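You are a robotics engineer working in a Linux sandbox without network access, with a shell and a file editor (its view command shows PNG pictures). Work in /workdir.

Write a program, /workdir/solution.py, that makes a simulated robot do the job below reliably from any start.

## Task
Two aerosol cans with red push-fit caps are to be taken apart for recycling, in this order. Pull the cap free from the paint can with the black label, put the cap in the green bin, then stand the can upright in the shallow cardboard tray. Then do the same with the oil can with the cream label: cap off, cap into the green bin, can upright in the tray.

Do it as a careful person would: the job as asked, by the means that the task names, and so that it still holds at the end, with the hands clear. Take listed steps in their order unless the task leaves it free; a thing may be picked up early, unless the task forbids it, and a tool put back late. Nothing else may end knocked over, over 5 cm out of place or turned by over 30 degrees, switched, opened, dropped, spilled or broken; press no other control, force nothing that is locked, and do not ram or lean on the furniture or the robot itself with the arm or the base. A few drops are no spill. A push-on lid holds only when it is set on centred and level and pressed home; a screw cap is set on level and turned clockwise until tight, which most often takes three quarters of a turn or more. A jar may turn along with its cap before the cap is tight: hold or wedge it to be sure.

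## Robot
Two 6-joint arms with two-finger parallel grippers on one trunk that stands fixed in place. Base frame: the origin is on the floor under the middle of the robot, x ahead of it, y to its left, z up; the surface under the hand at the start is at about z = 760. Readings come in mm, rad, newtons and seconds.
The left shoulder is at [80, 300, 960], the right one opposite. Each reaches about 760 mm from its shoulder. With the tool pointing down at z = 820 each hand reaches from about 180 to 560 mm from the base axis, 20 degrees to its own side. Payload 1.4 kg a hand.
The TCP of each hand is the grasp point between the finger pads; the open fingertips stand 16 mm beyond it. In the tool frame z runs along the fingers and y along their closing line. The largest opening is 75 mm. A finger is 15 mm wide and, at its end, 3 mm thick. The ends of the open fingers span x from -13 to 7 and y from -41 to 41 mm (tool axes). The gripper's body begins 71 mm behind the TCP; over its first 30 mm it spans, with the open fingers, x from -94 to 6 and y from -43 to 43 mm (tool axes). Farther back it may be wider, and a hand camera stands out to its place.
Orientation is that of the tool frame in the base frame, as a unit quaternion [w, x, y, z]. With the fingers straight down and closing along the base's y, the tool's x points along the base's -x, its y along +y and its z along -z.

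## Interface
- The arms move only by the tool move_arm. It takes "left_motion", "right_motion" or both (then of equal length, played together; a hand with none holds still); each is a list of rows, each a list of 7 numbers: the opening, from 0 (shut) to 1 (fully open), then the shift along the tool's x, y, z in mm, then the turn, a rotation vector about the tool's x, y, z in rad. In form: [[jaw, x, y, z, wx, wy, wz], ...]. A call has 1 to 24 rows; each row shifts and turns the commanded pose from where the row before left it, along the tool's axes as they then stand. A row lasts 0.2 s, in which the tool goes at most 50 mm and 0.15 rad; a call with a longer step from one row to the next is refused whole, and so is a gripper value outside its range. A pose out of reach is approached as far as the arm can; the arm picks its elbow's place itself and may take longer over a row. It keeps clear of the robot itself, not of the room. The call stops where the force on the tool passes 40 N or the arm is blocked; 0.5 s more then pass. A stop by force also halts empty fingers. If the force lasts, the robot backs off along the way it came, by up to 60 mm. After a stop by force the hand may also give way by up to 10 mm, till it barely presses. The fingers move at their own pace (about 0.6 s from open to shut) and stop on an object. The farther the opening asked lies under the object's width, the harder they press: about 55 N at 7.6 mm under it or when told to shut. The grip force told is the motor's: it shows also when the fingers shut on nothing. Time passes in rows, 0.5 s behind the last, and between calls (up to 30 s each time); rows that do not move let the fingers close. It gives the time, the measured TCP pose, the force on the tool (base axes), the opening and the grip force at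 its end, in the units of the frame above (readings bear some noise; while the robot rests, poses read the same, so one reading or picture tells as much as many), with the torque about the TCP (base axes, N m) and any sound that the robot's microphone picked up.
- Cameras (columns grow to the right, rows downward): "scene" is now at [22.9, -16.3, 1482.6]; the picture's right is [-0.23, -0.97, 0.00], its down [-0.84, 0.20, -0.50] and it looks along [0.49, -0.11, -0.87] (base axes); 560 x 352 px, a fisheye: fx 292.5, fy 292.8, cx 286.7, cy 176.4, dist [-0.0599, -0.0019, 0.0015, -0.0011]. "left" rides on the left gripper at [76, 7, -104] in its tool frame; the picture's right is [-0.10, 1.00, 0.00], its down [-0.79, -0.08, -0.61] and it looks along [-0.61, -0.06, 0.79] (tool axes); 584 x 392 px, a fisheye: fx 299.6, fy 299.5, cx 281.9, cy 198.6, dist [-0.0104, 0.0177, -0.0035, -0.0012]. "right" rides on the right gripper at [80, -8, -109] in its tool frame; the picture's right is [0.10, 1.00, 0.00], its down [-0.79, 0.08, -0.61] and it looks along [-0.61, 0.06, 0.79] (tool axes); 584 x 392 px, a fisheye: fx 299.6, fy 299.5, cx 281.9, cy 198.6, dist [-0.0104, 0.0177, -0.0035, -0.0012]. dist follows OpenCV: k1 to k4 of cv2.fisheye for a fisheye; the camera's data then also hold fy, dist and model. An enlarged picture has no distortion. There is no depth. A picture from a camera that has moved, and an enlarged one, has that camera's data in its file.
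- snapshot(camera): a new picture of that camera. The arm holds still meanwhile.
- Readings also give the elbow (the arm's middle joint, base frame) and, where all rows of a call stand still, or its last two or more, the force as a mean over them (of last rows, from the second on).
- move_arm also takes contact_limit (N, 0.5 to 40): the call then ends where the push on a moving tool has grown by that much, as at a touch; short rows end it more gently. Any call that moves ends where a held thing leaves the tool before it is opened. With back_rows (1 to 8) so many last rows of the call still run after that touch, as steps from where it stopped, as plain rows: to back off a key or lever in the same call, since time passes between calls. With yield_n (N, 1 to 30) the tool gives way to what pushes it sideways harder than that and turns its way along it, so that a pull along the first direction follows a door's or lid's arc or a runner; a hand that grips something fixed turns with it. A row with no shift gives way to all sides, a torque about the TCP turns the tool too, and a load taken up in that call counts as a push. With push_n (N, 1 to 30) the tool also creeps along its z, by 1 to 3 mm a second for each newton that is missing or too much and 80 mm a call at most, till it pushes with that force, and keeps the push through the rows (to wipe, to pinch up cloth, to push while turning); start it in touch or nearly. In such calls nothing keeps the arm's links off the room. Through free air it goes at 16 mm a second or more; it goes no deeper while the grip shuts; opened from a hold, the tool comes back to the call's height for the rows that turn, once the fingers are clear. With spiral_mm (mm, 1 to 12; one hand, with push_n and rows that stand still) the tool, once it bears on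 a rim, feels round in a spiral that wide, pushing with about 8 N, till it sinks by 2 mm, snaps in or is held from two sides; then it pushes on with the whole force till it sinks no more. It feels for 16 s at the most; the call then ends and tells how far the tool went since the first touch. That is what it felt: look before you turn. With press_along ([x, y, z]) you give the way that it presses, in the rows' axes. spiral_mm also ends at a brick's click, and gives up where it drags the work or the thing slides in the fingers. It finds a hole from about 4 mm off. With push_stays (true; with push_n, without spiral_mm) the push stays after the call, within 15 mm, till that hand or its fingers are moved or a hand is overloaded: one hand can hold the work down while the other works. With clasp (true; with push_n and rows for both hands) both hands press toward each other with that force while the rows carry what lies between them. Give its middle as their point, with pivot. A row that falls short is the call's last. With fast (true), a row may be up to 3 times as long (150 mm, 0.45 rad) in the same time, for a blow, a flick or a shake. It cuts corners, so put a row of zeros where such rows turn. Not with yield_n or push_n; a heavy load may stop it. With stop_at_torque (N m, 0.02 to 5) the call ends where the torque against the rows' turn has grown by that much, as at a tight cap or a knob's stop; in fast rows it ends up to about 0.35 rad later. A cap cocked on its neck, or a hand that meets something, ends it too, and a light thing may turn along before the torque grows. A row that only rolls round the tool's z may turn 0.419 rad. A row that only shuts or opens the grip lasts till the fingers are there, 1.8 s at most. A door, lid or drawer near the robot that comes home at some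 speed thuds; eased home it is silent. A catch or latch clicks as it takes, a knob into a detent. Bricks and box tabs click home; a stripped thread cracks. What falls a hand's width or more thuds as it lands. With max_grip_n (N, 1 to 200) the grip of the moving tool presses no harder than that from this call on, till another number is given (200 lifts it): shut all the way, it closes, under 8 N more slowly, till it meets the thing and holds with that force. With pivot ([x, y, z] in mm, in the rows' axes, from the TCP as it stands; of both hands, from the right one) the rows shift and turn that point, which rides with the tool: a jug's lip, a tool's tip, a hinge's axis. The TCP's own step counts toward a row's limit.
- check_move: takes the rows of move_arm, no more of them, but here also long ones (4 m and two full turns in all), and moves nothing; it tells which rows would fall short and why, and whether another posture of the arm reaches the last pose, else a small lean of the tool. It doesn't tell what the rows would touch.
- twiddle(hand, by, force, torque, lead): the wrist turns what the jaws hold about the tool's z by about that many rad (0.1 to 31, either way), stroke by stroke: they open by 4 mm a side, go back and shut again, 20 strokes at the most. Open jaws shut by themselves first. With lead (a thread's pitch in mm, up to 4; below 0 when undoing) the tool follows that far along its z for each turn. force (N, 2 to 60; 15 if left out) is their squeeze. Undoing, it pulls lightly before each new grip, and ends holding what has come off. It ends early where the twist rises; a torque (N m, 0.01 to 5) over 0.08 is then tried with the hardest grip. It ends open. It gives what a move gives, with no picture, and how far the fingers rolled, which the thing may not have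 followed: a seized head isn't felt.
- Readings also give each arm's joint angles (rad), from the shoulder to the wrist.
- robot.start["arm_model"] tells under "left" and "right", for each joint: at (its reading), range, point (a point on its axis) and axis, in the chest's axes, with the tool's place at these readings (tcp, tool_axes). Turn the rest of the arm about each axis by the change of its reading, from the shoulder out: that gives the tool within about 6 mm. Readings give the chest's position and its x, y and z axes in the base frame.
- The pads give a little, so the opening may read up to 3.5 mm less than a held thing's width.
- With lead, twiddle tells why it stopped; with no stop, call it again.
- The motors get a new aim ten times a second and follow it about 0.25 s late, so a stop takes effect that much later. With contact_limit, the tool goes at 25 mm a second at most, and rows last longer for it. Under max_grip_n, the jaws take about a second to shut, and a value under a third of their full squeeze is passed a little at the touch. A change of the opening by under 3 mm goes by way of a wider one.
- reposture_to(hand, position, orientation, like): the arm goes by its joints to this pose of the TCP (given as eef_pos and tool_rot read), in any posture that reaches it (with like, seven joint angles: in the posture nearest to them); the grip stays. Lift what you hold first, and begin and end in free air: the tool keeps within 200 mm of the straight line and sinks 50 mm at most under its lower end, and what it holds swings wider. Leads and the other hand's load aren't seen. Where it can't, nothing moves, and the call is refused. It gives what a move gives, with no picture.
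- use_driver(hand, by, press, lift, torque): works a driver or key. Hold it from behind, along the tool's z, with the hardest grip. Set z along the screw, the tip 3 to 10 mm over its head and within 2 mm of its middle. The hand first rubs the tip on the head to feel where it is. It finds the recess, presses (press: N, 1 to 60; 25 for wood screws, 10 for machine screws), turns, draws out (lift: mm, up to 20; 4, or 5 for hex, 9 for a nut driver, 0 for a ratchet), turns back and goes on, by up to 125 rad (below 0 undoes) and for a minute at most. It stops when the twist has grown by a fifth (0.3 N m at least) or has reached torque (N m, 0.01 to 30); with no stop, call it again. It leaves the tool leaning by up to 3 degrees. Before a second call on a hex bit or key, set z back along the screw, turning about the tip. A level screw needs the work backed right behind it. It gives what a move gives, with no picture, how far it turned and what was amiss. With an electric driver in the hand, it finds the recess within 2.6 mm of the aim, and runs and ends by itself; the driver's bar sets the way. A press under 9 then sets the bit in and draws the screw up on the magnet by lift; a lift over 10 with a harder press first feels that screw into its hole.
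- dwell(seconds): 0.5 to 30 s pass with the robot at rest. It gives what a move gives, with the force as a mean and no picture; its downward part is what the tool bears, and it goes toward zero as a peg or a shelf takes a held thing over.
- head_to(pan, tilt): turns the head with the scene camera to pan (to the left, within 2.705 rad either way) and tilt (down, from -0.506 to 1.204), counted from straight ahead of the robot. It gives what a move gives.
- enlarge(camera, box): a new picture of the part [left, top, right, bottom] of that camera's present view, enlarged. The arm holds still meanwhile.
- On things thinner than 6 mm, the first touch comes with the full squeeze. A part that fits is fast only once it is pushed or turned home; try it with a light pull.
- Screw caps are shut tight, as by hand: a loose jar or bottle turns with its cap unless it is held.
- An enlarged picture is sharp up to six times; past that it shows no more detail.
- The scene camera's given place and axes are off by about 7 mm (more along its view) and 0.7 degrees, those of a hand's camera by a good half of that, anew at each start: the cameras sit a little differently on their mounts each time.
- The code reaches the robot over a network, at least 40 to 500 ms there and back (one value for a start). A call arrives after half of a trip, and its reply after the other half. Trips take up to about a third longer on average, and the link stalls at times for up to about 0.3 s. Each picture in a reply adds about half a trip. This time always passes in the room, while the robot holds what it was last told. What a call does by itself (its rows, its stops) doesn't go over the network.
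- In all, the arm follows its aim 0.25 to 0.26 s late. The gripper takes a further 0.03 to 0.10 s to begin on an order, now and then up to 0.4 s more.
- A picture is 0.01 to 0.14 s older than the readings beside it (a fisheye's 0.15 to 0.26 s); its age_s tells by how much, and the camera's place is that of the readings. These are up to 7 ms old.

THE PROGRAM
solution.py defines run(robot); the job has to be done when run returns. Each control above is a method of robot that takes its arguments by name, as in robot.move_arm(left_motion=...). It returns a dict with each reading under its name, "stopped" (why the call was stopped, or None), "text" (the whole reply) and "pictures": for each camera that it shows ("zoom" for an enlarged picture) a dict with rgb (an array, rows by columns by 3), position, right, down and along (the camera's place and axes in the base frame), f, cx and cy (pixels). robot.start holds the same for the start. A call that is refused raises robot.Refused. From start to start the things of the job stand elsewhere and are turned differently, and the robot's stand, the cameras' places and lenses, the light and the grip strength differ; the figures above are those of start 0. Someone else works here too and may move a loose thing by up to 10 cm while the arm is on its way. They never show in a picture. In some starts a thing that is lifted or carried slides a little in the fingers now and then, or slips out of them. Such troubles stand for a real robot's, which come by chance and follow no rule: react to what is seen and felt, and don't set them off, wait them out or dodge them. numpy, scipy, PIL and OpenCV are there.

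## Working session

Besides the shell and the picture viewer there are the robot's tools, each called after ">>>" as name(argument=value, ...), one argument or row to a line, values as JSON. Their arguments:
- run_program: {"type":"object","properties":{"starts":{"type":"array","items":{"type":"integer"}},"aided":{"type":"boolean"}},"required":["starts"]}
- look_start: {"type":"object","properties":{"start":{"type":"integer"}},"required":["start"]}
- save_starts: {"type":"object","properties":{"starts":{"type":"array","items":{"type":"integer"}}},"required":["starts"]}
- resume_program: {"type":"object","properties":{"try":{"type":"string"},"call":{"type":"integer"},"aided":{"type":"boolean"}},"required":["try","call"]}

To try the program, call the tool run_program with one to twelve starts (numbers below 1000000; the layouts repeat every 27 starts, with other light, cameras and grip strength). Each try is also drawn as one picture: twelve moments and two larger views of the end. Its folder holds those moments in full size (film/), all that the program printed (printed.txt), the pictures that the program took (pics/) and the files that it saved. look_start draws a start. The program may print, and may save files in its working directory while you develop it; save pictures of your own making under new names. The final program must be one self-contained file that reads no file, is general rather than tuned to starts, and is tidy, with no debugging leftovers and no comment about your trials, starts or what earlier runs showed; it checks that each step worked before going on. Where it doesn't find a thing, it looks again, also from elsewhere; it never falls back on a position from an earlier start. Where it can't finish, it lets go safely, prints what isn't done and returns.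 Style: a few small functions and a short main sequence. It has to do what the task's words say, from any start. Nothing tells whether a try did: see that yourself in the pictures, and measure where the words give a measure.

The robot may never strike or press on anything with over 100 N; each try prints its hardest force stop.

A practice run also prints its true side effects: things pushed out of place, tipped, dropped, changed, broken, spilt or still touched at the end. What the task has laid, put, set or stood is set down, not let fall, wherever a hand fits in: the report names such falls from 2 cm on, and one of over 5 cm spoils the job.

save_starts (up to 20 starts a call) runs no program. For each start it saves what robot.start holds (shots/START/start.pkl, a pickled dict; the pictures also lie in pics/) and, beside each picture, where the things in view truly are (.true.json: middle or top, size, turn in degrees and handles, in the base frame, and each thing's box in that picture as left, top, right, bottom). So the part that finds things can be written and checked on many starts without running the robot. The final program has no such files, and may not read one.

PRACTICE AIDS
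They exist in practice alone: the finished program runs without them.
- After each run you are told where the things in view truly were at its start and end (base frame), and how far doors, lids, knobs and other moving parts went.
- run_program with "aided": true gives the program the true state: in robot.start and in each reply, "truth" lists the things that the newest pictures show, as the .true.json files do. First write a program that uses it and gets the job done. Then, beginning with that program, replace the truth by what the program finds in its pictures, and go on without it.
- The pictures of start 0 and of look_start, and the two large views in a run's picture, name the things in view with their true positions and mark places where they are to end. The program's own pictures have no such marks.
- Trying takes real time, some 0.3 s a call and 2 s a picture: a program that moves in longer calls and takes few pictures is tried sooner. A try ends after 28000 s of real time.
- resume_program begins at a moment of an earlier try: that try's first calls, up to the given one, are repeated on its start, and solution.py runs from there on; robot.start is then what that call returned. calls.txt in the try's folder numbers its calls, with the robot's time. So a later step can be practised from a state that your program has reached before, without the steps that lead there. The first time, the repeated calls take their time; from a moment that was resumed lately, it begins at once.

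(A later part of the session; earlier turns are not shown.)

>>> run_program(
  starts=[2161,2162,2166,2168,2174,2176,2177,2179,2181,2182,2184,2186],
  aided=false,
)

```text
start 2161: the program ran to its end; ended at 505 s after 214 calls; force stops 0; side effects: none; picture: runs/031_start2161/film.png
truly, at the start (base frame, mm): spray can middle [233.0, -194.0, 849.0], turned -91.0 degrees; lid middle [233.0, -194.0, 933.0], turned -91.0 degrees; bin green top [412.0, -82.0, 764.0], turned 122.0 degrees; small cardboard tray middle [664.0, -359.0, 796.0], turned 67.0 degrees; penetrating oil can middle [663.0, 193.0, 841.0], turned -82.0 degrees; lid middle [663.0, 193.0, 913.0], turned -82.0 degrees; parts bin middle [412.0, -82.0, 822.0], turned 122.0 degrees
truly, at the end (base frame, mm): spray can middle [711.0, -490.0, 853.0], turned -172.0 degrees; lid middle [442.0, -24.0, 790.0], turned 143.0 degrees; bin green top [412.0, -82.0, 764.0], turned 122.0 degrees; small cardboard tray middle [664.0, -359.0, 796.0], turned 67.0 degrees; penetrating oil can middle [580.0, -417.0, 845.0], turned -144.0 degrees; lid middle [369.0, -73.0, 787.0], turned -128.0 degrees
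Both caps are in the bin and both cans stand in the tray.

start 2162: the program ran to its end; ended at 527 s after 213 calls; force stops 0; side effects: none; picture: runs/031_start2162/film.png
truly, at the start (base frame, mm): spray can middle [477.0, -221.0, 849.0], turned -6.0 degrees; lid middle [477.0, -221.0, 933.0], turned -6.0 degrees; bin green top [445.0, -50.0, 764.0], turned 0.0 degrees; small cardboard tray middle [819.0, -144.0, 796.0], turned -47.0 degrees; penetrating oil can middle [581.0, 230.0, 841.0], turned 51.0 degrees; lid middle [581.0, 230.0, 913.0], turned 51.0 degrees; parts bin middle [445.0, -50.0, 822.0], turned 0.0 degrees
truly, at the end (base frame, mm): spray can middle [689.0, -149.0, 853.0], turned 4.0 degrees; lid middle [459.0, -5.0, 796.0], turned -105.0 degrees; bin green top [445.0, -50.0, 764.0], turned 0.0 degrees; small cardboard tray middle [819.0, -144.0, 796.0], turned -47.0 degrees; penetrating oil can middle [752.0, -272.0, 845.0], turned 42.0 degrees; lid middle [442.0, -86.0, 797.0], turned 112.0 degrees
Both caps are in the bin and both cans stand in the tray.

start 2166: the program ran to its end; ended at 591 s after 224 calls; force stops 0; side effects: none; picture: runs/031_start2166/film.png
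truly, at the start (base frame, mm): spray can middle [481.0, -251.0, 849.0], turned 77.0 degrees; lid middle [481.0, -251.0, 933.0], turned 77.0 degrees; small cardboard tray middle [797.0, -221.0, 796.0], turned 98.0 degrees; penetrating oil can middle [589.0, 256.0, 841.0], turned 14.0 degrees; lid middle [589.0, 256.0, 913.0], turned 14.0 degrees; parts bin middle [463.0, -54.0, 822.0], turned 167.0 degrees
truly, at the end (base frame, mm): spray can middle [690.0, -337.0, 853.0], turned 57.0 degrees; lid middle [443.0, 17.0, 790.0], turned 45.0 degrees; bin green top [464.0, -55.0, 764.0], turned 167.0 degrees; small cardboard tray middle [797.0, -221.0, 796.0], turned 98.0 degrees; penetrating oil can middle [685.0, -217.0, 845.0], turned -92.0 degrees; lid middle [452.0, -82.0, 797.0], turned 109.0 degrees
the oil can is not where it seemed to be
Both caps are in the bin and both cans stand in the tray.

start 2168: the program ran to its end; ended at 451 s after 182 calls; force stops 0; side effects: none; picture: runs/031_start2168/film.png
truly, at the start (base frame, mm): spray can middle [308.0, -563.0, 849.0], turned -50.0 degrees; lid middle [308.0, -563.0, 933.0], turned -50.0 degrees; bin green top [369.0, -222.0, 764.0], turned 18.0 degrees; small cardboard tray middle [777.0, -393.0, 796.0], turned 87.0 degrees; penetrating oil can middle [458.0, 12.0, 841.0], turned -121.0 degrees; lid middle [458.0, 12.0, 913.0], turned -121.0 degrees; parts bin middle [369.0, -222.0, 822.0], turned 18.0 degrees
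truly, at the end (base frame, mm): spray can middle [640.0, -460.0, 853.0], turned -32.0 degrees; lid middle [316.0, -168.0, 790.0], turned 2.0 degrees; bin green top [370.0, -221.0, 764.0], turned 18.0 degrees; small cardboard tray middle [777.0, -393.0, 796.0], turned 87.0 degrees; penetrating oil can middle [674.0, -329.0, 845.0], turned -153.0 degrees; lid middle [343.0, -256.0, 787.0], turned -133.0 degrees
Both caps are in the bin and both cans stand in the tray.

start 2174: the program ran to its end; ended at 529 s after 205 calls; force stops 0; side effects: none; picture: runs/031_start2174/film.png
truly, at the start (base frame, mm): spray can middle [344.0, -201.0, 849.0], turned 155.0 degrees; lid middle [344.0, -201.0, 933.0], turned 155.0 degrees; bin green top [477.0, 78.0, 764.0], turned 123.0 degrees; small cardboard tray middle [749.0, -292.0, 796.0], turned 141.0 degrees; penetrating oil can middle [612.0, 214.0, 841.0], turned -71.0 degrees; lid middle [612.0, 214.0, 913.0], turned -71.0 degrees; parts bin middle [477.0, 78.0, 822.0], turned 123.0 degrees
truly, at the end (base frame, mm): spray can middle [696.0, -356.0, 853.0], turned 128.0 degrees; lid middle [421.0, 25.0, 790.0], turned -177.0 degrees; bin green top [477.0, 78.0, 764.0], turned 123.0 degrees; small cardboard tray middle [749.0, -292.0, 796.0], turned 141.0 degrees; penetrating oil can middle [645.0, -245.0, 845.0], turned 126.0 degrees; lid middle [487.0, 121.0, 787.0], turned -128.0 degrees
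Both caps are in the bin and both cans stand in the tray.

start 2176: the program ran to its end; ended at 420 s after 192 calls; force stops 0; side effects: none; picture: runs/031_start2176/film.png
truly, at the start (base frame, mm): spray can middle [337.0, -168.0, 849.0], turned 146.0 degrees; lid middle [337.0, -168.0, 933.0], turned 146.0 degrees; bin green top [533.0, 41.0, 764.0], turned 125.0 degrees; small cardboard tray middle [771.0, -204.0, 796.0], turned -139.0 degrees; penetrating oil can middle [779.0, 334.0, 841.0], turned 131.0 degrees; lid middle [779.0, 334.0, 913.0], turned 131.0 degrees; parts bin middle [533.0, 41.0, 822.0], turned 125.0 degrees
truly, at the end (base frame, mm): spray can middle [672.0, -252.0, 853.0], turned 122.0 degrees; lid middle [527.0, -4.0, 790.0], turned -118.0 degrees; bin green top [532.0, 40.0, 764.0], turned 125.0 degrees; small cardboard tray middle [771.0, -204.0, 796.0], turned -139.0 degrees; penetrating oil can middle [780.0, 336.0, 841.0], turned 128.0 degrees; lid middle [780.0, 336.0, 913.0], turned 128.0 degrees
the left hand can't get to the oil can
no free hand can grip the oil can
no free hand can grip the oil can
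no free hand can grip the oil can
no free hand can grip the oil can
no free hand can grip the oil can
no free hand can grip the oil can
no free hand can grip the oil can
no free hand can grip the oil can
no free hand can grip the oil can
no free hand can grip the oil can
Not done: the oil can is not in the tray, the oil can's cap is not in the green bin

start 2177: the program ran to its end; ended at 421 s after 185 calls; force stops 0; side effects: none; picture: runs/031_start2177/film.png
truly, at the start (base frame, mm): spray can middle [570.0, -270.0, 849.0], turned -130.0 degrees; lid middle [570.0, -270.0, 933.0], turned -130.0 degrees; bin green top [401.0, -56.0, 764.0], turned 178.0 degrees; small cardboard tray middle [797.0, 54.0, 796.0], turned -162.0 degrees; penetrating oil can middle [356.0, 144.0, 841.0], turned -158.0 degrees; lid middle [356.0, 144.0, 913.0], turned -158.0 degrees; parts bin middle [401.0, -56.0, 822.0], turned 178.0 degrees
truly, at the end (base frame, mm): spray can middle [710.0, -86.0, 853.0], turned -109.0 degrees; lid middle [375.0, -2.0, 805.0], turned -123.0 degrees; bin green top [401.0, -56.0, 764.0], turned 178.0 degrees; small cardboard tray middle [797.0, 54.0, 796.0], turned -162.0 degrees; penetrating oil can middle [654.0, 121.0, 845.0], turned -135.0 degrees; lid middle [363.0, -107.0, 787.0], turned -129.0 degrees
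Both caps are in the bin and both cans stand in the tray.

start 2179: the program ran to its end; ended at 447 s after 189 calls; force stops 0; side effects: none; picture: runs/031_start2179/film.png
truly, at the start (base frame, mm): spray can middle [413.0, -241.0, 849.0], turned 28.0 degrees; lid middle [413.0, -241.0, 933.0], turned 28.0 degrees; small cardboard tray middle [790.0, 46.0, 796.0], turned -90.0 degrees; penetrating oil can middle [550.0, 218.0, 841.0], turned 0.0 degrees; lid middle [550.0, 218.0, 913.0], turned 0.0 degrees; parts bin middle [500.0, 46.0, 822.0], turned 0.0 degrees
truly, at the end (base frame, mm): spray can middle [650.0, -105.0, 853.0], turned -19.0 degrees; lid middle [464.0, -8.0, 790.0], turned 18.0 degrees; small cardboard tray middle [790.0, 46.0, 796.0], turned -90.0 degrees; penetrating oil can middle [674.0, 158.0, 845.0], turned 20.0 degrees; lid middle [470.0, 76.0, 800.0], turned 71.0 degrees
Both caps are in the bin and both cans stand in the tray.

start 2181: the program ran to its end; ended at 499 s after 210 calls; force stops 0; side effects: none; picture: runs/031_start2181/film.png
truly, at the start (base frame, mm): spray can middle [515.0, -90.0, 849.0], turned 99.0 degrees; lid middle [515.0, -90.0, 933.0], turned 99.0 degrees; bin green top [400.0, 157.0, 764.0], turned 0.0 degrees; small cardboard tray middle [690.0, 157.0, 796.0], turned -90.0 degrees; penetrating oil can middle [318.0, 476.0, 841.0], turned -11.0 degrees; lid middle [318.0, 476.0, 913.0], turned -11.0 degrees; parts bin middle [400.0, 157.0, 822.0], turned 0.0 degrees
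truly, at the end (base frame, mm): spray can middle [579.0, 50.0, 853.0], turned 115.0 degrees; lid middle [366.0, 235.0, 790.0], turned 65.0 degrees; small cardboard tray middle [690.0, 157.0, 796.0], turned -90.0 degrees; penetrating oil can middle [640.0, 208.0, 845.0], turned -52.0 degrees; lid middle [365.0, 139.0, 787.0], turned -58.0 degrees
the paint can slipped out of the right hand
Both caps are in the bin and both cans stand in the tray.

start 2182: the program ran to its end; ended at 469 s after 186 calls; force stops 0; side effects: none; picture: runs/031_start2182/film.png
truly, at the start (base frame, mm): spray can middle [464.0, -359.0, 849.0], turned 155.0 degrees; lid middle [464.0, -359.0, 933.0], turned 155.0 degrees; bin green top [430.0, 33.0, 764.0], turned 6.0 degrees; small cardboard tray middle [784.0, -26.0, 796.0], turned 72.0 degrees; penetrating oil can middle [506.0, 281.0, 841.0], turned 166.0 degrees; lid middle [506.0, 281.0, 913.0], turned 166.0 degrees; parts bin middle [430.0, 33.0, 822.0], turned 6.0 degrees
truly, at the end (base frame, mm): spray can middle [653.0, -86.0, 853.0], turned 137.0 degrees; lid middle [391.0, 88.0, 790.0], turned 135.0 degrees; small cardboard tray middle [784.0, -26.0, 796.0], turned 72.0 degrees; penetrating oil can middle [698.0, 120.0, 845.0], turned 153.0 degrees; lid middle [402.0, 0.0, 803.0], turned 169.0 degrees
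Both caps are in the bin and both cans stand in the tray.

start 2184: the program ran to its end; ended at 439 s after 185 calls; force stops 0; side effects: none; picture: runs/031_start2184/film.png
truly, at the start (base frame, mm): spray can middle [399.0, -431.0, 849.0], turned -40.0 degrees; lid middle [399.0, -431.0, 933.0], turned -40.0 degrees; bin green top [478.0, -121.0, 764.0], turned 16.0 degrees; small cardboard tray middle [828.0, -173.0, 796.0], turned 170.0 degrees; penetrating oil can middle [550.0, 201.0, 841.0], turned -56.0 degrees; lid middle [550.0, 201.0, 913.0], turned -56.0 degrees; parts bin middle [478.0, -121.0, 822.0], turned 16.0 degrees
truly, at the end (base frame, mm): spray can middle [679.0, -263.0, 853.0], turned -29.0 degrees; lid middle [462.0, -195.0, 790.0], turned 15.0 degrees; small cardboard tray middle [824.0, -168.0, 796.0], turned 171.0 degrees; penetrating oil can middle [692.0, -33.0, 845.0], turned -52.0 degrees; lid middle [450.0, -130.0, 787.0], turned -37.0 degrees
Both caps are in the bin and both cans stand in the tray.

start 2186: the program ran to its end; ended at 439 s after 194 calls; force stops 0; side effects: none; picture: runs/031_start2186/film.png
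truly, at the start (base frame, mm): spray can middle [445.0, -393.0, 849.0], turned -79.0 degrees; lid middle [445.0, -393.0, 933.0], turned -79.0 degrees; bin green top [355.0, -142.0, 764.0], turned 13.0 degrees; small cardboard tray middle [761.0, -6.0, 796.0], turned 78.0 degrees; penetrating oil can middle [367.0, 209.0, 841.0], turned 20.0 degrees; lid middle [367.0, 209.0, 913.0], turned 20.0 degrees; parts bin middle [355.0, -142.0, 822.0], turned 13.0 degrees
truly, at the end (base frame, mm): spray can middle [636.0, -85.0, 853.0], turned -25.0 degrees; lid middle [336.0, -212.0, 790.0], turned -46.0 degrees; bin green top [356.0, -142.0, 764.0], turned 14.0 degrees; small cardboard tray middle [761.0, -6.0, 796.0], turned 78.0 degrees; penetrating oil can middle [652.0, 129.0, 845.0], turned 61.0 degrees; lid middle [313.0, -116.0, 787.0], turned 59.0 degrees
Both caps are in the bin and both cans stand in the tray.
```

```bash
cd /workdir; ls; ls runs | tail -20; wc -l dev/p*.py solution.py; cat runs/031_start2176/printed.txt
```

```text
dev
mont.py
pics
runs
shots
solution.py
start0
tab.py
027_start1095
028_start1087
028_start1088
028_start1091
029_start1088
030_start1087
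030_start1088
030_start14
031_start2161
031_start2162
031_start2166
031_start2168
031_start2174
031_start2176
031_start2177
031_start2179
031_start2181
031_start2182
031_start2184
031_start2186
   103 dev/p1_head.py
   224 dev/p2_vision.py
   229 dev/p3_world.py
   195 dev/p4_plan.py
   200 dev/p5_robot.py
   232 dev/p6_see.py
   302 dev/p7_steps.py
  1485 solution.py
  2970 total
the left hand can't get to the oil can
no free hand can grip the oil can
no free hand can grip the oil can
no free hand can grip the oil can
no free hand can grip the oil can
no free hand can grip the oil can
no free hand can grip the oil can
no free hand can grip the oil can
no free hand can grip the oil can
no free hand can grip the oil can
no free hand can grip the oil can
Not done: the oil can is not in the tray, the oil can's cap is not in the green bin
```

View /workdir/runs/031_start2176/film.png

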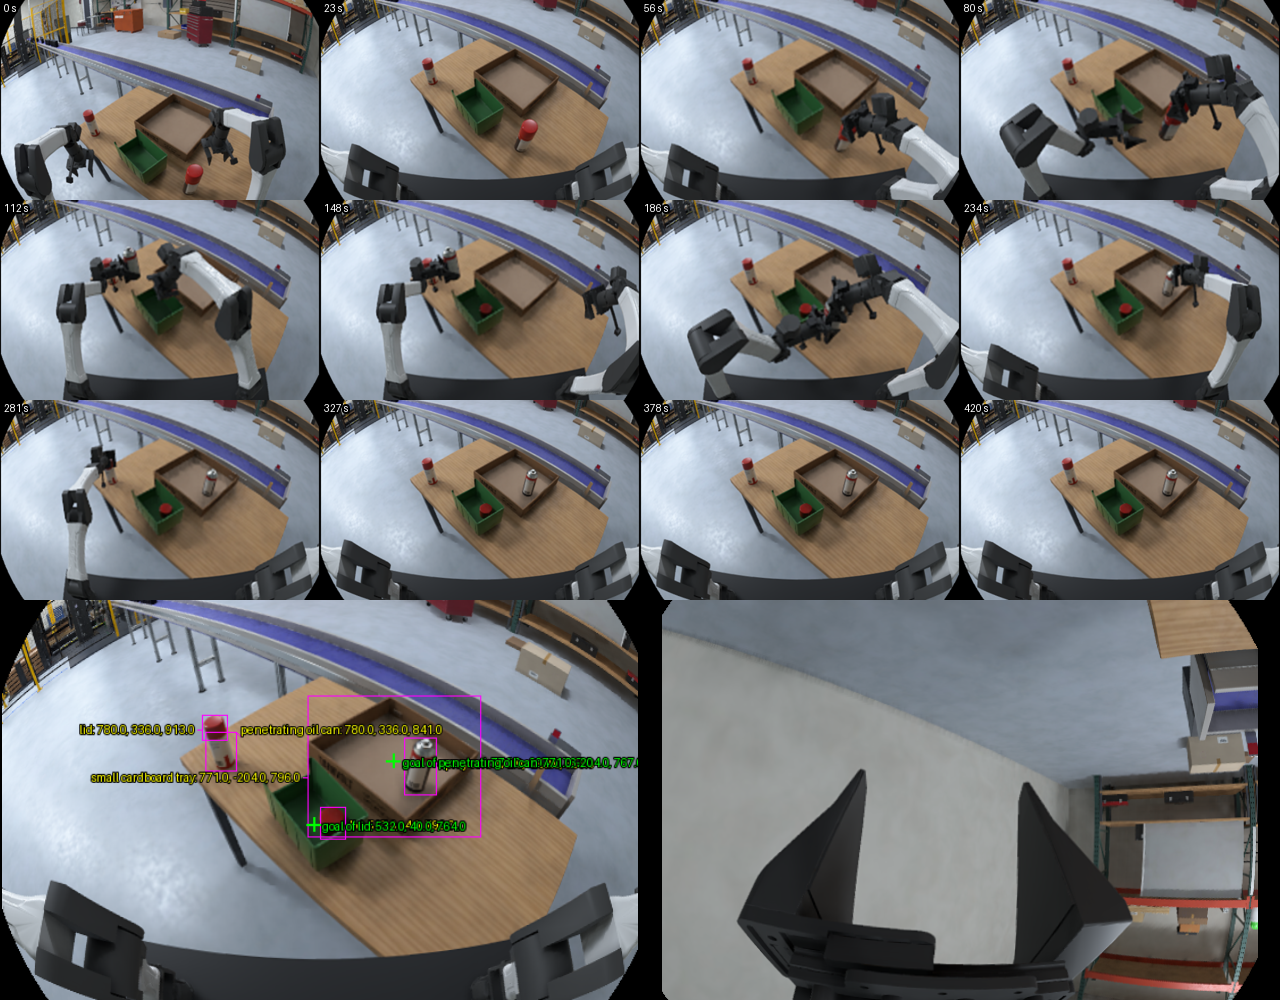

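```bash
cd /workdir/dev; cat p1_head.py p3_world.py p4_plan.py
```

```text
"""Pulls the caps off two aerosol cans, bins the caps and stands the cans in the tray.

One hand lifts a can by its cap, the other grips its foot, and they pull apart. The first hand
sets the cap down in the bin, takes the can back and stands it in the tray. What a hand can't
bring to its place goes to the other one by way of the table. After any trouble the robot looks
at the scene anew and carries on from what it finds.

Lengths are in mm and angles in rad, in the base frame. A pose is a 4 x 4 matrix, and most
functions also take whole stacks of poses. The pose of a can, cap or box has its origin in the
middle of the foot and its z along the axis.
"""
from dataclasses import dataclass, replace
from functools import partial

import cv2
import numpy as np
from scipy.spatial import ConvexHull
from scipy.spatial.transform import Rotation, Slerp

TABLE = 760.0  # the height of its top
RADIUS = 33.0  # of the cans and their caps
CAN_WEIGHT, PULL = 4.0, 6.0  # newtons that an arm is braced for
rng = np.random.default_rng(0)


class Trouble(Exception):
    """A step did not work out; the scene has to be looked at anew."""


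# ---------------------------------------------------------------- poses

def vec(x, y, z):
    return np.stack(np.broadcast_arrays(x, y, z), -1).astype(float)


def shift(x=0.0, y=0.0, z=0.0):
    offset = vec(x, y, z)
    pose = np.tile(np.eye(4), offset.shape[:-1] + (1, 1))
    pose[..., :3, 3] = offset
    return pose


def turn(axis, angle):
    i, j = {"x": (1, 2), "y": (2, 0), "z": (0, 1)}[axis]
    pose = np.tile(np.eye(4), np.shape(angle) + (1, 1))
    pose[..., i, i] = pose[..., j, j] = np.cos(angle)
    pose[..., j, i] = np.sin(angle)
    pose[..., i, j] = -np.sin(angle)
    return pose


def make_pose(position, axes):
    pose = shift(*np.moveaxis(position, -1, 0))
    pose[..., :3, :3] = axes
    return pose


def tip(point, about_x, about_y):
    """A tilt about a point."""
    return shift(*point) @ turn("x", about_x) @ turn("y", about_y) @ shift(*-point)


def aim(heading, pitch):
    """A tool that points toward a heading and down by a pitch, its jaws level."""
    return turn("z", heading) @ turn("y", np.pi / 2 + pitch)


def carry(pose, points):
    """Points (n, 3) given in a frame, or in each of a stack of frames, in the base frame."""
    return points @ np.swapaxes(pose[..., :3, :3], -1, -2) + pose[..., None, :3, 3]


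def inverse(pose):
    return np.linalg.inv(pose)


def norm(vectors):
    return np.sqrt((vectors * vectors).sum(-1))


def grid(*axes):
    """All combinations of the values, one flat array for each axis."""
    return [a.ravel() for a in np.meshgrid(*axes, indexing="ij")]


def best_index(values):
    return np.unravel_index(np.argmax(values), values.shape)


def search(merit, seeds, spread, rounds=5, brood=400):
    """Improves on rows of numbers in ever finer steps; returns the best merit and its row."""
    guesses = seeds
    for stage in np.linspace(0, 1, rounds):
        merits = np.concatenate([merit(part, stage) for part in np.array_split(guesses, 1 + len(guesses) // 1500)])
        elite = guesses[np.argsort(-merits)[:int(brood * (0.12 - 0.1 * stage))]]
        first, second, third = elite[rng.integers(len(elite), size=(3, brood))]
        noise = rng.normal(size=first.shape) * rng.uniform(0.2, 1, (brood, 1)) * spread * 0.06 ** stage
        guesses = np.vstack([elite, first + noise + (second - third) * rng.uniform(0, 0.7, (brood, 1))])
    return merits.max(), elite[0]


def scatter(middle, spread, count=1500):
    return rng.normal(middle, spread, (count, len(spread)))


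# ---------------------------------------------------------------- the things

DOME = [(32.5, 1), (29, 8), (24, 14), (17, 19), (7.5, 19), (7.5, 32)]  # radius, height over the rim


def standing(x, y, yaw=0.0):
    return shift(x, y, TABLE) @ turn("z", yaw)


@dataclass
class Solid:
    """A block with rounded corners on the foot of its pose."""
    pose: np.ndarray
    half: tuple
    radius: float
    height: float

    def gap(self, points):
        x, y, z = np.tensordot(self.pose[:3, :3], points - self.pose[:3, 3], (0, -1)).astype(np.float32)
        side = outside(abs(x) - self.half[0], abs(y) - self.half[1]) - self.radius
        return outside(side, abs(z - self.height / 2) - self.height / 2)


def outside(first, second):
    """The signed distance from a corner, given those from its two faces."""
    return np.sqrt(np.maximum(first, 0) ** 2 + np.maximum(second, 0) ** 2) + np.minimum(np.maximum(first, second), 0)


@dataclass
class Balls:
    centres: np.ndarray
    radii: np.ndarray

    def gap(self, points):
        squares = ((points * points).sum(-1)[..., None] + (self.centres ** 2).sum(-1)[..., None, :]
                   - 2 * points @ np.swapaxes(self.centres, -1, -2))
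        return (np.sqrt(abs(squares)) - self.radii).min(-1)


@dataclass(eq=False)
class Box:
    """The bin or the tray. Front is the height of one end wall."""
    name: str
    size: tuple
    front: float
    floor: float
    green: bool
    pose: np.ndarray = None

    def solids(self, hollow):
        x, y, height = self.size[0] / 2, self.size[1] / 2, self.size[2]
        if not hollow:
            return [Solid(self.pose, (x, y), 0, height)]
        return [wall for side in (1, -1) for wall in (Solid(self.pose @ shift(x=side * (x - 3)), (3, y), 0, height),
                                                      Solid(self.pose @ shift(y=side * (y - 3)), (x, 3), 0, height))]

    def depth(self, points):
        """How far inside its walls points lie."""
        local = (points - self.pose[:3, 3]) @ self.pose[:3, :3]
        return (np.array(self.size[:2]) / 2 - 6 - abs(local[..., :2])).min(-1)

    def outline(self, eye, poses):
        return box_outline(eye, poses, self.size, self.front, self.green)


@dataclass(eq=False)
class Thing:
    """A can ("capped" or "bare") or a loose "cap". Rim is the height of its straight wall, and
    banded says that it is red just under the rim."""
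    name: str
    kind: str
    rim: float
    height: float
    banded: bool
    pose: np.ndarray = None
    done: bool = False

    def solid(self):
        return Solid(self.pose, (0, 0), RADIUS, self.height)

    def middle(self):
        return self.pose[:3, 3] + self.pose[:3, 2] * self.height / 2

    def upright(self):
        return self.pose[2, 2] > 0.9

    def lose_cap(self, cap):
        cap.pose = self.pose @ shift(z=self.height - cap.height)
        self.kind, self.height = "bare", self.rim + 32

    def lying(self, x, y, yaw):
        """Its pose when it lies on the table, its top toward the yaw and its x down."""
        return standing(x, y, yaw) @ shift(-self.rim / 2, 0, RADIUS + 2) @ turn("y", np.pi / 2)

    def hull(self):
        """Points on its surface, in its own frame."""
        angle, level = grid(np.arange(8) * np.pi / 4, np.linspace(0, self.height, 2 + int(self.height / 60)))
        return vec(RADIUS * np.cos(angle), RADIUS * np.sin(angle), level)

    def outline(self, eye, poses):
        rim, top = self.rim, self.height
        if self.kind == "cap":
            return round_outline(eye, poses, [(33, 0, 32, top - 3, 10, 1)],
                                 [(33, 0, "foot", 12, 1), (31, top - 1, "top", 14, 1)])
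        low, high = 1 - self.banded, 1 * self.banded
        sides = [(33, 4, 33, 17, 5, low, high), (33, 17, 33, rim - 14, 12), (33, rim - 14, 33, rim, 4, high)]
        rings = [(32, 0, "foot", 12), (33, 4, "band", 10, low, high), (33, 17, "band", 8, -low, -high)]
        if self.kind == "capped":
            sides += [(33, rim, 32, top - 3, 8, 1)]
            rings += [(33, rim, "band", 10, low), (31, top - 1, "top", 12, 1)]
        else:
            sides += [(r0, rim + h0, r1, rim + h1, 3) for (r0, h0), (r1, h1) in zip(DOME, DOME[1:]) if h1 > h0]
            rings += [(33, rim, "band", 12, -high), (16, rim + 20, "cup", 8), (7.5, top, "top", 4)]
        return round_outline(eye, poses, sides, rings)


# ---------------------------------------------------------------- the arms
# A posture is (yaw, reach, height, pitch, swing, roll): where the last joint lies round the
# arm's first axis, and how the hand is turned there.

SIDE = {"left": 1, "right": -1}
MOUNT = {hand: shift(60, 300 * side, 960) for hand, side in SIDE.items()}
TRUNK = [Solid(shift(40, 0, 860), (120, 420), 0, 35), Solid(shift(-45, 0, 890), (0, 0), 50, 700),
         *[Solid(mount @ shift(z=-70), (0, 0), 50, 110) for mount in MOUNT.values()]]
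SHOULDER, UPPER_ARM, FOREARM, CRANK, WRIST = 20.0, 264.0, 252.3, 0.24, 73.8
HAND = shift(44, 0, 166.6)
STIFFNESS = (10e3, 80e3, 80e3)  # N mm a rad: wrist, elbow, shoulder
JOINTS_LOW = np.array([-2.5, -1.48, 0.30, -1.50, -1.48, -2.0])
JOINTS_HIGH = np.array([2.5, 2.0, 2.98, 1.50, 1.48, 2.0])
FINGER = np.array([  # balls: x, z, the finger's thickness there, radius
    [0, 9, 4, 7], [-1, -8, 7, 8], [-15, -8, 7, 8], [-2, -25, 13, 9], [-17, -25, 13, 9], [-32, -25, 12, 9],
    [-6, -42, 22, 13], [-28, -42, 22, 13], [-50, -42, 22, 13],
    *[[x, -57, 28, 14] for x in (-7, -27, -47, -66, -85)]], float)
PALM = np.array([  # balls: x, y, z, radius
    *[[x, y, -76, 12] for x in (-85, -58, -32, -6) for y in (-33, 0, 33)],
    [-44, 0, -105, 32], [-44, 0, -135, 32], [-44, 0, -166, 36],
    [10, 0, -118, 11], [35, 0, -118, 11], [60, 0, -118, 12], [87, 0, -116, 22]], float)


def posture_of(hand, tool):
    last = inverse(MOUNT[hand]) @ tool @ inverse(HAND)
    x, y, height = np.moveaxis(last[..., :3, 3], -1, 0)
    yaw = np.arctan2(y, x)
    axes = turn("z", -yaw) @ last
    pitch = np.arctan2(axes[..., 0, 2], axes[..., 2, 2]) % (2 * np.pi)
    swing = np.arcsin(np.clip(axes[..., 1, 2], -1, 1))
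    roll = np.arctan2(axes[..., 1, 0], axes[..., 1, 1])
    return np.stack([yaw, np.hypot(x, y), height, pitch, swing, roll], -1)


def tool_at(hand, posture):
    yaw, reach, height, pitch, swing, roll = np.moveaxis(posture, -1, 0)
    return (MOUNT[hand] @ turn("z", yaw) @ shift(reach, 0, height) @ turn("y", pitch)
            @ turn("x", -swing) @ turn("z", roll) @ HAND)


def joints_at(posture):
    """The joint angles, and the distance from the shoulder to the wrist."""
    yaw, reach, height, pitch, swing, roll = np.moveaxis(posture, -1, 0)
    out, up = reach - SHOULDER - WRIST * np.sin(pitch), height - WRIST * np.cos(pitch)
    cosine = (out ** 2 + up ** 2 - UPPER_ARM ** 2 - FOREARM ** 2) / (2 * UPPER_ARM * FOREARM)
    bend = np.arccos(np.clip(cosine, -1, 1))
    lift = np.arctan2(out, up) - np.arctan2(FOREARM * np.sin(bend), UPPER_ARM + FOREARM * np.cos(bend))
    return np.stack([yaw, lift, bend + CRANK, pitch - lift - bend - CRANK, swing, roll], -1), np.hypot(out, up)


def slack(posture):
    """How far the arm is from its limits: 1 is ample, and below zero it can't go."""
    joints, stretch = joints_at(posture)
    angles = np.minimum(joints - JOINTS_LOW, JOINTS_HIGH - joints).min(-1)
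    return np.minimum(angles / 0.2, (UPPER_ARM + FOREARM - 5 - stretch) / 40)


def pivots(hand, posture):
    """The frames of the wrist, the elbow and the shoulder, whose joints turn about y."""
    yaw, reach, height, pitch = np.moveaxis(posture, -1, 0)[:4]
    plane = MOUNT[hand] @ turn("z", yaw)
    shoulder = plane @ shift(SHOULDER) @ turn("y", joints_at(posture)[0][..., 1])
    return plane @ shift(reach, 0, height) @ turn("y", pitch) @ shift(z=-WRIST), shoulder @ shift(z=UPPER_ARM), shoulder


def braced(hand, tools, weight):
    """The poses to command so that the soft joints hold the tool at these under a weight."""
    for joint, stiffness in zip(pivots(hand, posture_of(hand, tools)), STIFFNESS):
        lever = np.cross(joint[..., :3, 1], tools[..., :3, 3] - joint[..., :3, 3])[..., 2]
        tools = joint @ turn("y", weight * lever / stiffness) @ inverse(joint) @ tools
    return tools


def arm_balls(hand, posture, opening=75):
    """Balls that cover the hand, the wrist and the forearm."""
    x, z, thickness, radius = FINGER.T
    y = opening / 2 + thickness - radius
    local = np.vstack([vec(x, y, z), vec(x, -y, z), PALM[:, :3]])
    wrist, elbow, _ = pivots(hand, posture)
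    forearm = wrist[..., None, :3, 3] + np.linspace(0, 1, 5)[:, None] * (elbow - wrist)[..., None, :3, 3]
    motor = carry(wrist, vec([-55], 0, WRIST - 5))
    return Balls(np.concatenate([carry(tool_at(hand, posture), local), motor, forearm], -2),
                 np.concatenate([radius, radius, PALM[:, 3], [42, 42], [45] * 4]))


def clearance(hand, posture, solids, load=None):
    """The least gap between the arm, with the points of its load, and the table or a solid."""
    balls = arm_balls(hand, posture, 75 if load is None else 65)
    points, radii = balls.centres, balls.radii
    fingers = 10 * (radii < 10)
    gap = (points[..., 2] - TABLE - radii + fingers).min(-1)
    if load is not None:
        points = np.concatenate([points, carry(tool_at(hand, posture), load)], -2)
        radii = np.concatenate([radii, np.zeros(len(load))])
    for solid in [*TRUNK, *solids]:
        gap = np.minimum(gap, (solid.gap(points) - radii).min(-1))
    return gap


def ease(hand, tools, moves, solids, load=None, tight=10.0, ample=35.0, hopeless=-0.7):
    """How easy tool poses are for an arm, also after each of the moves (up, back) from there.
    1 is easy; at zero or below they are out of reach or too tight."""
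    result = np.ones(tools.shape[:-2])
    postures = [posture_of(hand, shift(z=up) @ tools @ shift(z=-back)) for up, back in [(0, 0), *moves]]
    for posture in postures:
        result = np.minimum(result, np.minimum(slack(posture), 1 - 0.1 * posture[..., 4] ** 2))
    for posture in postures:
        good = result > hopeless
        gaps = clearance(hand, posture[good], solids, load)
        result[good] = np.minimum(result[good], (gaps - tight) / (ample - tight))
    return result


# ---------------------------------------------------------------- planning

HEADINGS = turn("z", np.radians(np.arange(0, 360, 8)))
STAND_OFF = 105.0  # how far from its grip a hand begins to come up to a thing
FOOT_GRIP = shift(x=4, z=29) @ aim(0, 0)
OVER_BIN, OVER_TRAY, OVER_TABLE = 145.0, 100.0, 50.0


def grip_at(height, pitch, roll=0.0):
    """A tool pose in a thing's frame, at a height on its axis; pitch is in degrees."""
    return shift(z=height) @ aim(0, np.radians(pitch)) @ turn("z", roll) @ shift(z=4)


def grips(thing):
    """Ways to grip a thing, the best first: tool poses in its frame, for a heading of zero."""
    if thing.kind == "cap":
        return grip_at(thing.height / 2, np.arange(-180, 180, 15))
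    if not thing.upright():
        across = grip_at(thing.rim * 0.6, *grid(np.arange(-45, 46, 9), [0, np.pi]))
        return np.array([grip_at(thing.rim - 32, 15), *across])
    if thing.kind == "bare":
        return grip_at(min(thing.rim - 20, 118), [35, 45, 25, 15])
    return grip_at(thing.height - 21, [40, 50, 30, 60, 20])


def reach(arm, poses, ways, solids, rise=OVER_TABLE):
    """Tool poses for each pose of a thing, way to grip it and heading, and the ease of each."""
    tools = poses[..., None, None, :, :] @ HEADINGS @ ways[:, None]
    moves = [(0, STAND_OFF / 2), (0, STAND_OFF), (rise / 2, 0), (rise, 0)]
    liking = 1 - 0.1 * np.arange(len(ways)) / len(ways)
    return tools, ease(arm.hand, tools, moves, solids, hopeless=0) * liking[:, None]


def plan_stand(arm, points, ways, solids, rise):
    """For each point and way to grip, the best tool pose that stands a thing there, and its ease."""
    room = (np.min([solid.gap(points) for solid in solids], 0) - RADIUS - 8) / 50
    tools, eases = reach(arm, shift(*points.T), ways, solids, rise)
    tools = np.take_along_axis(tools, eases.argmax(2)[..., None, None, None], 2)[:, :, 0]
    return tools, np.minimum(eases.max(2), room[:, None])


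def plan_tray(cell, arm, can, ways):
    """For each way to grip a can, the best tool pose that stands it in the tray, and its ease."""
    x, y = grid(*[np.linspace(-140, 140, 15)] * 2)
    points = carry(cell.tray.pose, vec(x, y, cell.tray.floor))
    points = points[norm(points - MOUNT[arm.hand][:3, 3]) < 820]
    if not len(points):
        return ways, np.zeros(len(ways))
    tools, eases = plan_stand(arm, points, ways, cell.solids(can, cell.tray), OVER_TRAY)
    away = norm(points - MOUNT[cell.other(arm).hand][:3, 3])
    best = (np.minimum(eases, 0.8) + (eases > 0.4) * away[:, None] / 1500).argmax(0)
    return tools[best, range(len(ways))], eases[best, range(len(ways))]


def plan_relay(cell, arm, taker):
    """A tool pose that stands the arm's load on the table where the taker can pick it up."""
    thing, solids = arm.load, cell.solids(arm.load)
    x, y = grid(np.arange(200, 760, 25), np.arange(-500, 501, 25))
    points = vec(x, y, TABLE)
    points = points[(cell.table_depth(points) > 70) & (cell.bin.depth(points) < 0) & (cell.tray.depth(points) < 0)]
    points = points[np.min([solid.gap(points) for solid in solids], 0) > RADIUS + 10]
    tools, eases = plan_stand(arm, points, arm.grip[None], solids, OVER_TABLE)
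    points, tools, eases = points[eases[:, 0] > 0], tools[eases > 0], eases[eases > 0]
    if not len(points):
        raise Trouble(f"no free place on the table for the {thing.name}")
    picks = plan_stand(taker, points, grips(replace(thing, pose=np.eye(4))), solids, OVER_TABLE)[1].max(1)
    both = np.minimum(eases, picks)
    stretch = np.max([norm(points - mount[:3, 3]) for mount in MOUNT.values()], 0)
    merits = np.minimum(both, 0.7) + (both > 0) - (stretch + norm(points - arm.tool[:3, 3]) / 2) / 1000
    return tools[merits.argmax()]


def plan_lay(cell, arm):
    """A tool pose that lays the arm's can down where a hand can grip it in the best way."""
    can, solids, moves = arm.load, cell.solids(arm.load), [(0, STAND_OFF), (OVER_TABLE, 0)]
    poses = can.lying(*grid(np.arange(220, 640, 30), np.arange(-510, 511, 30), np.arange(24) * np.pi / 12))
    lays = ease(arm.hand, poses @ arm.grip, moves, solids, arm.load_points(), hopeless=0)
    poses, lays = poses[lays > 0], lays[lays > 0]
    picks = np.max([ease(hand, poses @ grips(can)[0], moves, solids, hopeless=0) for hand in SIDE], 0)
    both = np.minimum(np.minimum(lays, picks), (cell.table_depth(carry(poses, can.hull())).min(-1) - 30) / 80)
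    if not np.any(both > 0):
        raise Trouble(f"no free place on the table for the {can.name}")
    merits = np.minimum(both, 0.7) + (both > 0) - norm(poses[:, :3, 3] - can.pose[:3, 3]) / 2000
    return poses[merits.argmax()] @ arm.grip


def plan_bin(cell, arm, cap, grip):
    """A tool pose that puts a cap so gripped on the bin's floor, and its ease. The first cap
    goes toward one end, to leave room for the second."""
    load, solids = carry(inverse(grip), cap.hull()), cell.solids(cap, cell.bin)
    moves = [(OVER_BIN * share, 0) for share in (0.3, 0.6, 1)]
    first = not any(each.done for _, each in cell.jobs)

    def place(x, y, lean_x, lean_y, heading):
        tools = cell.bin.pose @ shift(x, y) @ turn("x", lean_x) @ turn("y", lean_y) @ aim(heading, np.pi / 2)
        return shift(z=cell.bin.pose[2, 3] + cell.bin.floor - carry(tools, load)[..., 2].min(-1)) @ tools

    def easy(tools):
        inside = cell.bin.depth(carry(tools, load)).min(-1)
        return np.minimum(ease(arm.hand, tools, moves, solids, load, tight=2, ample=18), inside / 18)

    def merit(guesses, _stage):
        value = easy(place(*guesses.T))
        return value + (value > 0) * (1 + first * np.minimum(abs(guesses[:, 0]), 55) / 120)

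    seeds = np.random.default_rng(0).uniform([-65, -30, -0.5, -0.6, 1.3], [65, 30, 0.5, 0.6, 1.85], (6000, 5))
    seeds[::2, 4] *= -1
    tool = place(*search(merit, seeds, [12, 8, 0.12, 0.12, 0.08], rounds=7)[1][:, None])
    return tool[0], easy(tool)[0]


def peril(cell, points):
    """How bad it would be to lose a thing at these points: high up, off the table or over the bin."""
    return (np.maximum(points[..., 2] - TABLE, 0) / 600 + np.clip((90 - cell.table_depth(points)) / 200, 0, 1)
            + 0.2 * np.clip(cell.bin.depth(points) / 70 + 1, 0, 1))


def plan_meeting(cell, carrier, can, grip, way):
    """Where a hand should hold a can so gripped for the other to grip it in a way: the merit of
    that place, below zero if there is none, and the tool poses of both."""
    taker, solids, load = cell.other(carrier), cell.solids(can), carry(inverse(grip), can.hull())
    parting = (0, STAND_OFF) if grip is FOOT_GRIP else (90, 0)

    def place(x, y, z, heading, skew, lean):
        poses = shift(x, y, z) @ turn("z", heading) @ turn("y", 0.25 * np.tanh(lean))
        return poses @ grip, poses @ turn("z", np.pi + skew) @ way

    def merit(guesses, _stage):
        held, taken = place(*guesses.T)
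        value = np.minimum(ease(carrier.hand, held, [(-35, 0), parting], solids, load, ample=45),
                           ease(taker.hand, taken, [(-35, 0), (0, STAND_OFF), (0, -60)], solids, ample=45))
        good = value > -0.7
        first = arm_balls(carrier.hand, posture_of(carrier.hand, held[good]))
        second = arm_balls(taker.hand, posture_of(taker.hand, taken[good]))
        value[good] = np.minimum(value[good], (first.gap(second.centres) - second.radii).min(-1) / 22)
        cost = peril(cell, guesses[:, :3]) + norm(guesses[:, :3] - can.pose[:3, 3]) / 2000 + 0.15 * guesses[:, 5] ** 2
        return np.where(value > 0, 3 + np.minimum(value, 0.8) - cost, value)

    seeds = rng.uniform([220, -300, 800, 0.3, -0.9, -1], [650, 300, 1020, 2.3, 0.9, 0.5], (8000, 6))
    seeds[:, 3] *= -SIDE[carrier.hand]
    value, numbers = search(merit, seeds, [40, 40, 20, 0.15, 0.15, 0.3], rounds=7)
    return (value, *place(*numbers))


def plan_aside(cell, arm, busy, near):
    """A tool pose near another at which an arm keeps its load upright and well clear of busy solids."""
    solids, load = cell.solids(arm.load), arm.load_points()

    def place(x, y, z, heading):
        return shift(x, y, z) @ turn("z", heading) @ arm.grip

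    def merit(guesses, _stage):
        tools = place(*guesses.T)
        value = np.minimum(ease(arm.hand, tools, [], solids, load), ease(arm.hand, tools, [], busy, load, 30, 70))
        cost = peril(cell, guesses[:, :3]) + norm(tools[:, :3, 3] - near[:3, 3]) / 1000
        return np.where(value > 0, 4 + np.minimum(value, 0.8) - cost, value)

    seeds = rng.uniform([200, -100, 800, -1.6], [700, 650, 1050, 0.8], (3000, 4))
    value, numbers = search(merit, seeds * [1, SIDE[arm.hand], 1, SIDE[arm.hand]], [40, 40, 20, 0.15])
    if value <= 0:
        raise Trouble(f"no room for the {arm.hand} arm to wait")
    return place(*numbers)


def plan_route(cell, arm, goal):
    """Tool poses along a short, clear way to a goal."""
    start, end = posture_of(arm.hand, arm.tool), posture_of(arm.hand, goal)
    solids, load = [*cell.solids(arm.load), *cell.other(arm).solids()], arm.load_points()
    spread = np.tile([0.4, 150, 150, 0.4, 0.3, 0.1], 2)

    def path(bends, count):
        t = np.linspace(0, 1, count)[:, None]
        return start + t * (end - start) + 3 * t * (1 - t) * ((1 - t) * bends[..., None, :6] + t * bends[..., None, 6:])

    def merit(bends, _stage):
        postures = path(bends, 30)
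        tools = tool_at(arm.hand, postures)
        gaps = clearance(arm.hand, postures, solids, load)
        cost = (norm(np.diff(tools[..., :3, 3], axis=1)).sum(1) / 1000 + 0.02 * ((bends / spread) ** 2).sum(1)
                + (np.maximum(55 - gaps, 0) ** 2).mean(1) / 500 + np.maximum(25 - gaps, 0).max(1) / 10
                + 5 * np.maximum(0.25 - slack(postures), 0).max(1))
        if arm.load:
            cost += peril(cell, tools[..., :3, 3]).mean(1)
        return -cost

    for daring in (1, 2, 3):
        seeds = scatter(np.tile([0, -30, 100, 0, 0, 0], 2), spread, 200 * daring)
        seeds *= rng.uniform(0, daring, (len(seeds), 1))
        postures = path(search(merit, seeds, spread / 2, rounds=4 + daring, brood=80 * daring)[1], 60)
        gaps = clearance(arm.hand, postures, solids, load)
        if gaps.min() > min(28 - 7 * daring, gaps[0] - 4, gaps[-1] - 4):
            return tool_at(arm.hand, postures)
    raise Trouble(f"no clear way for the {arm.hand} arm")
```

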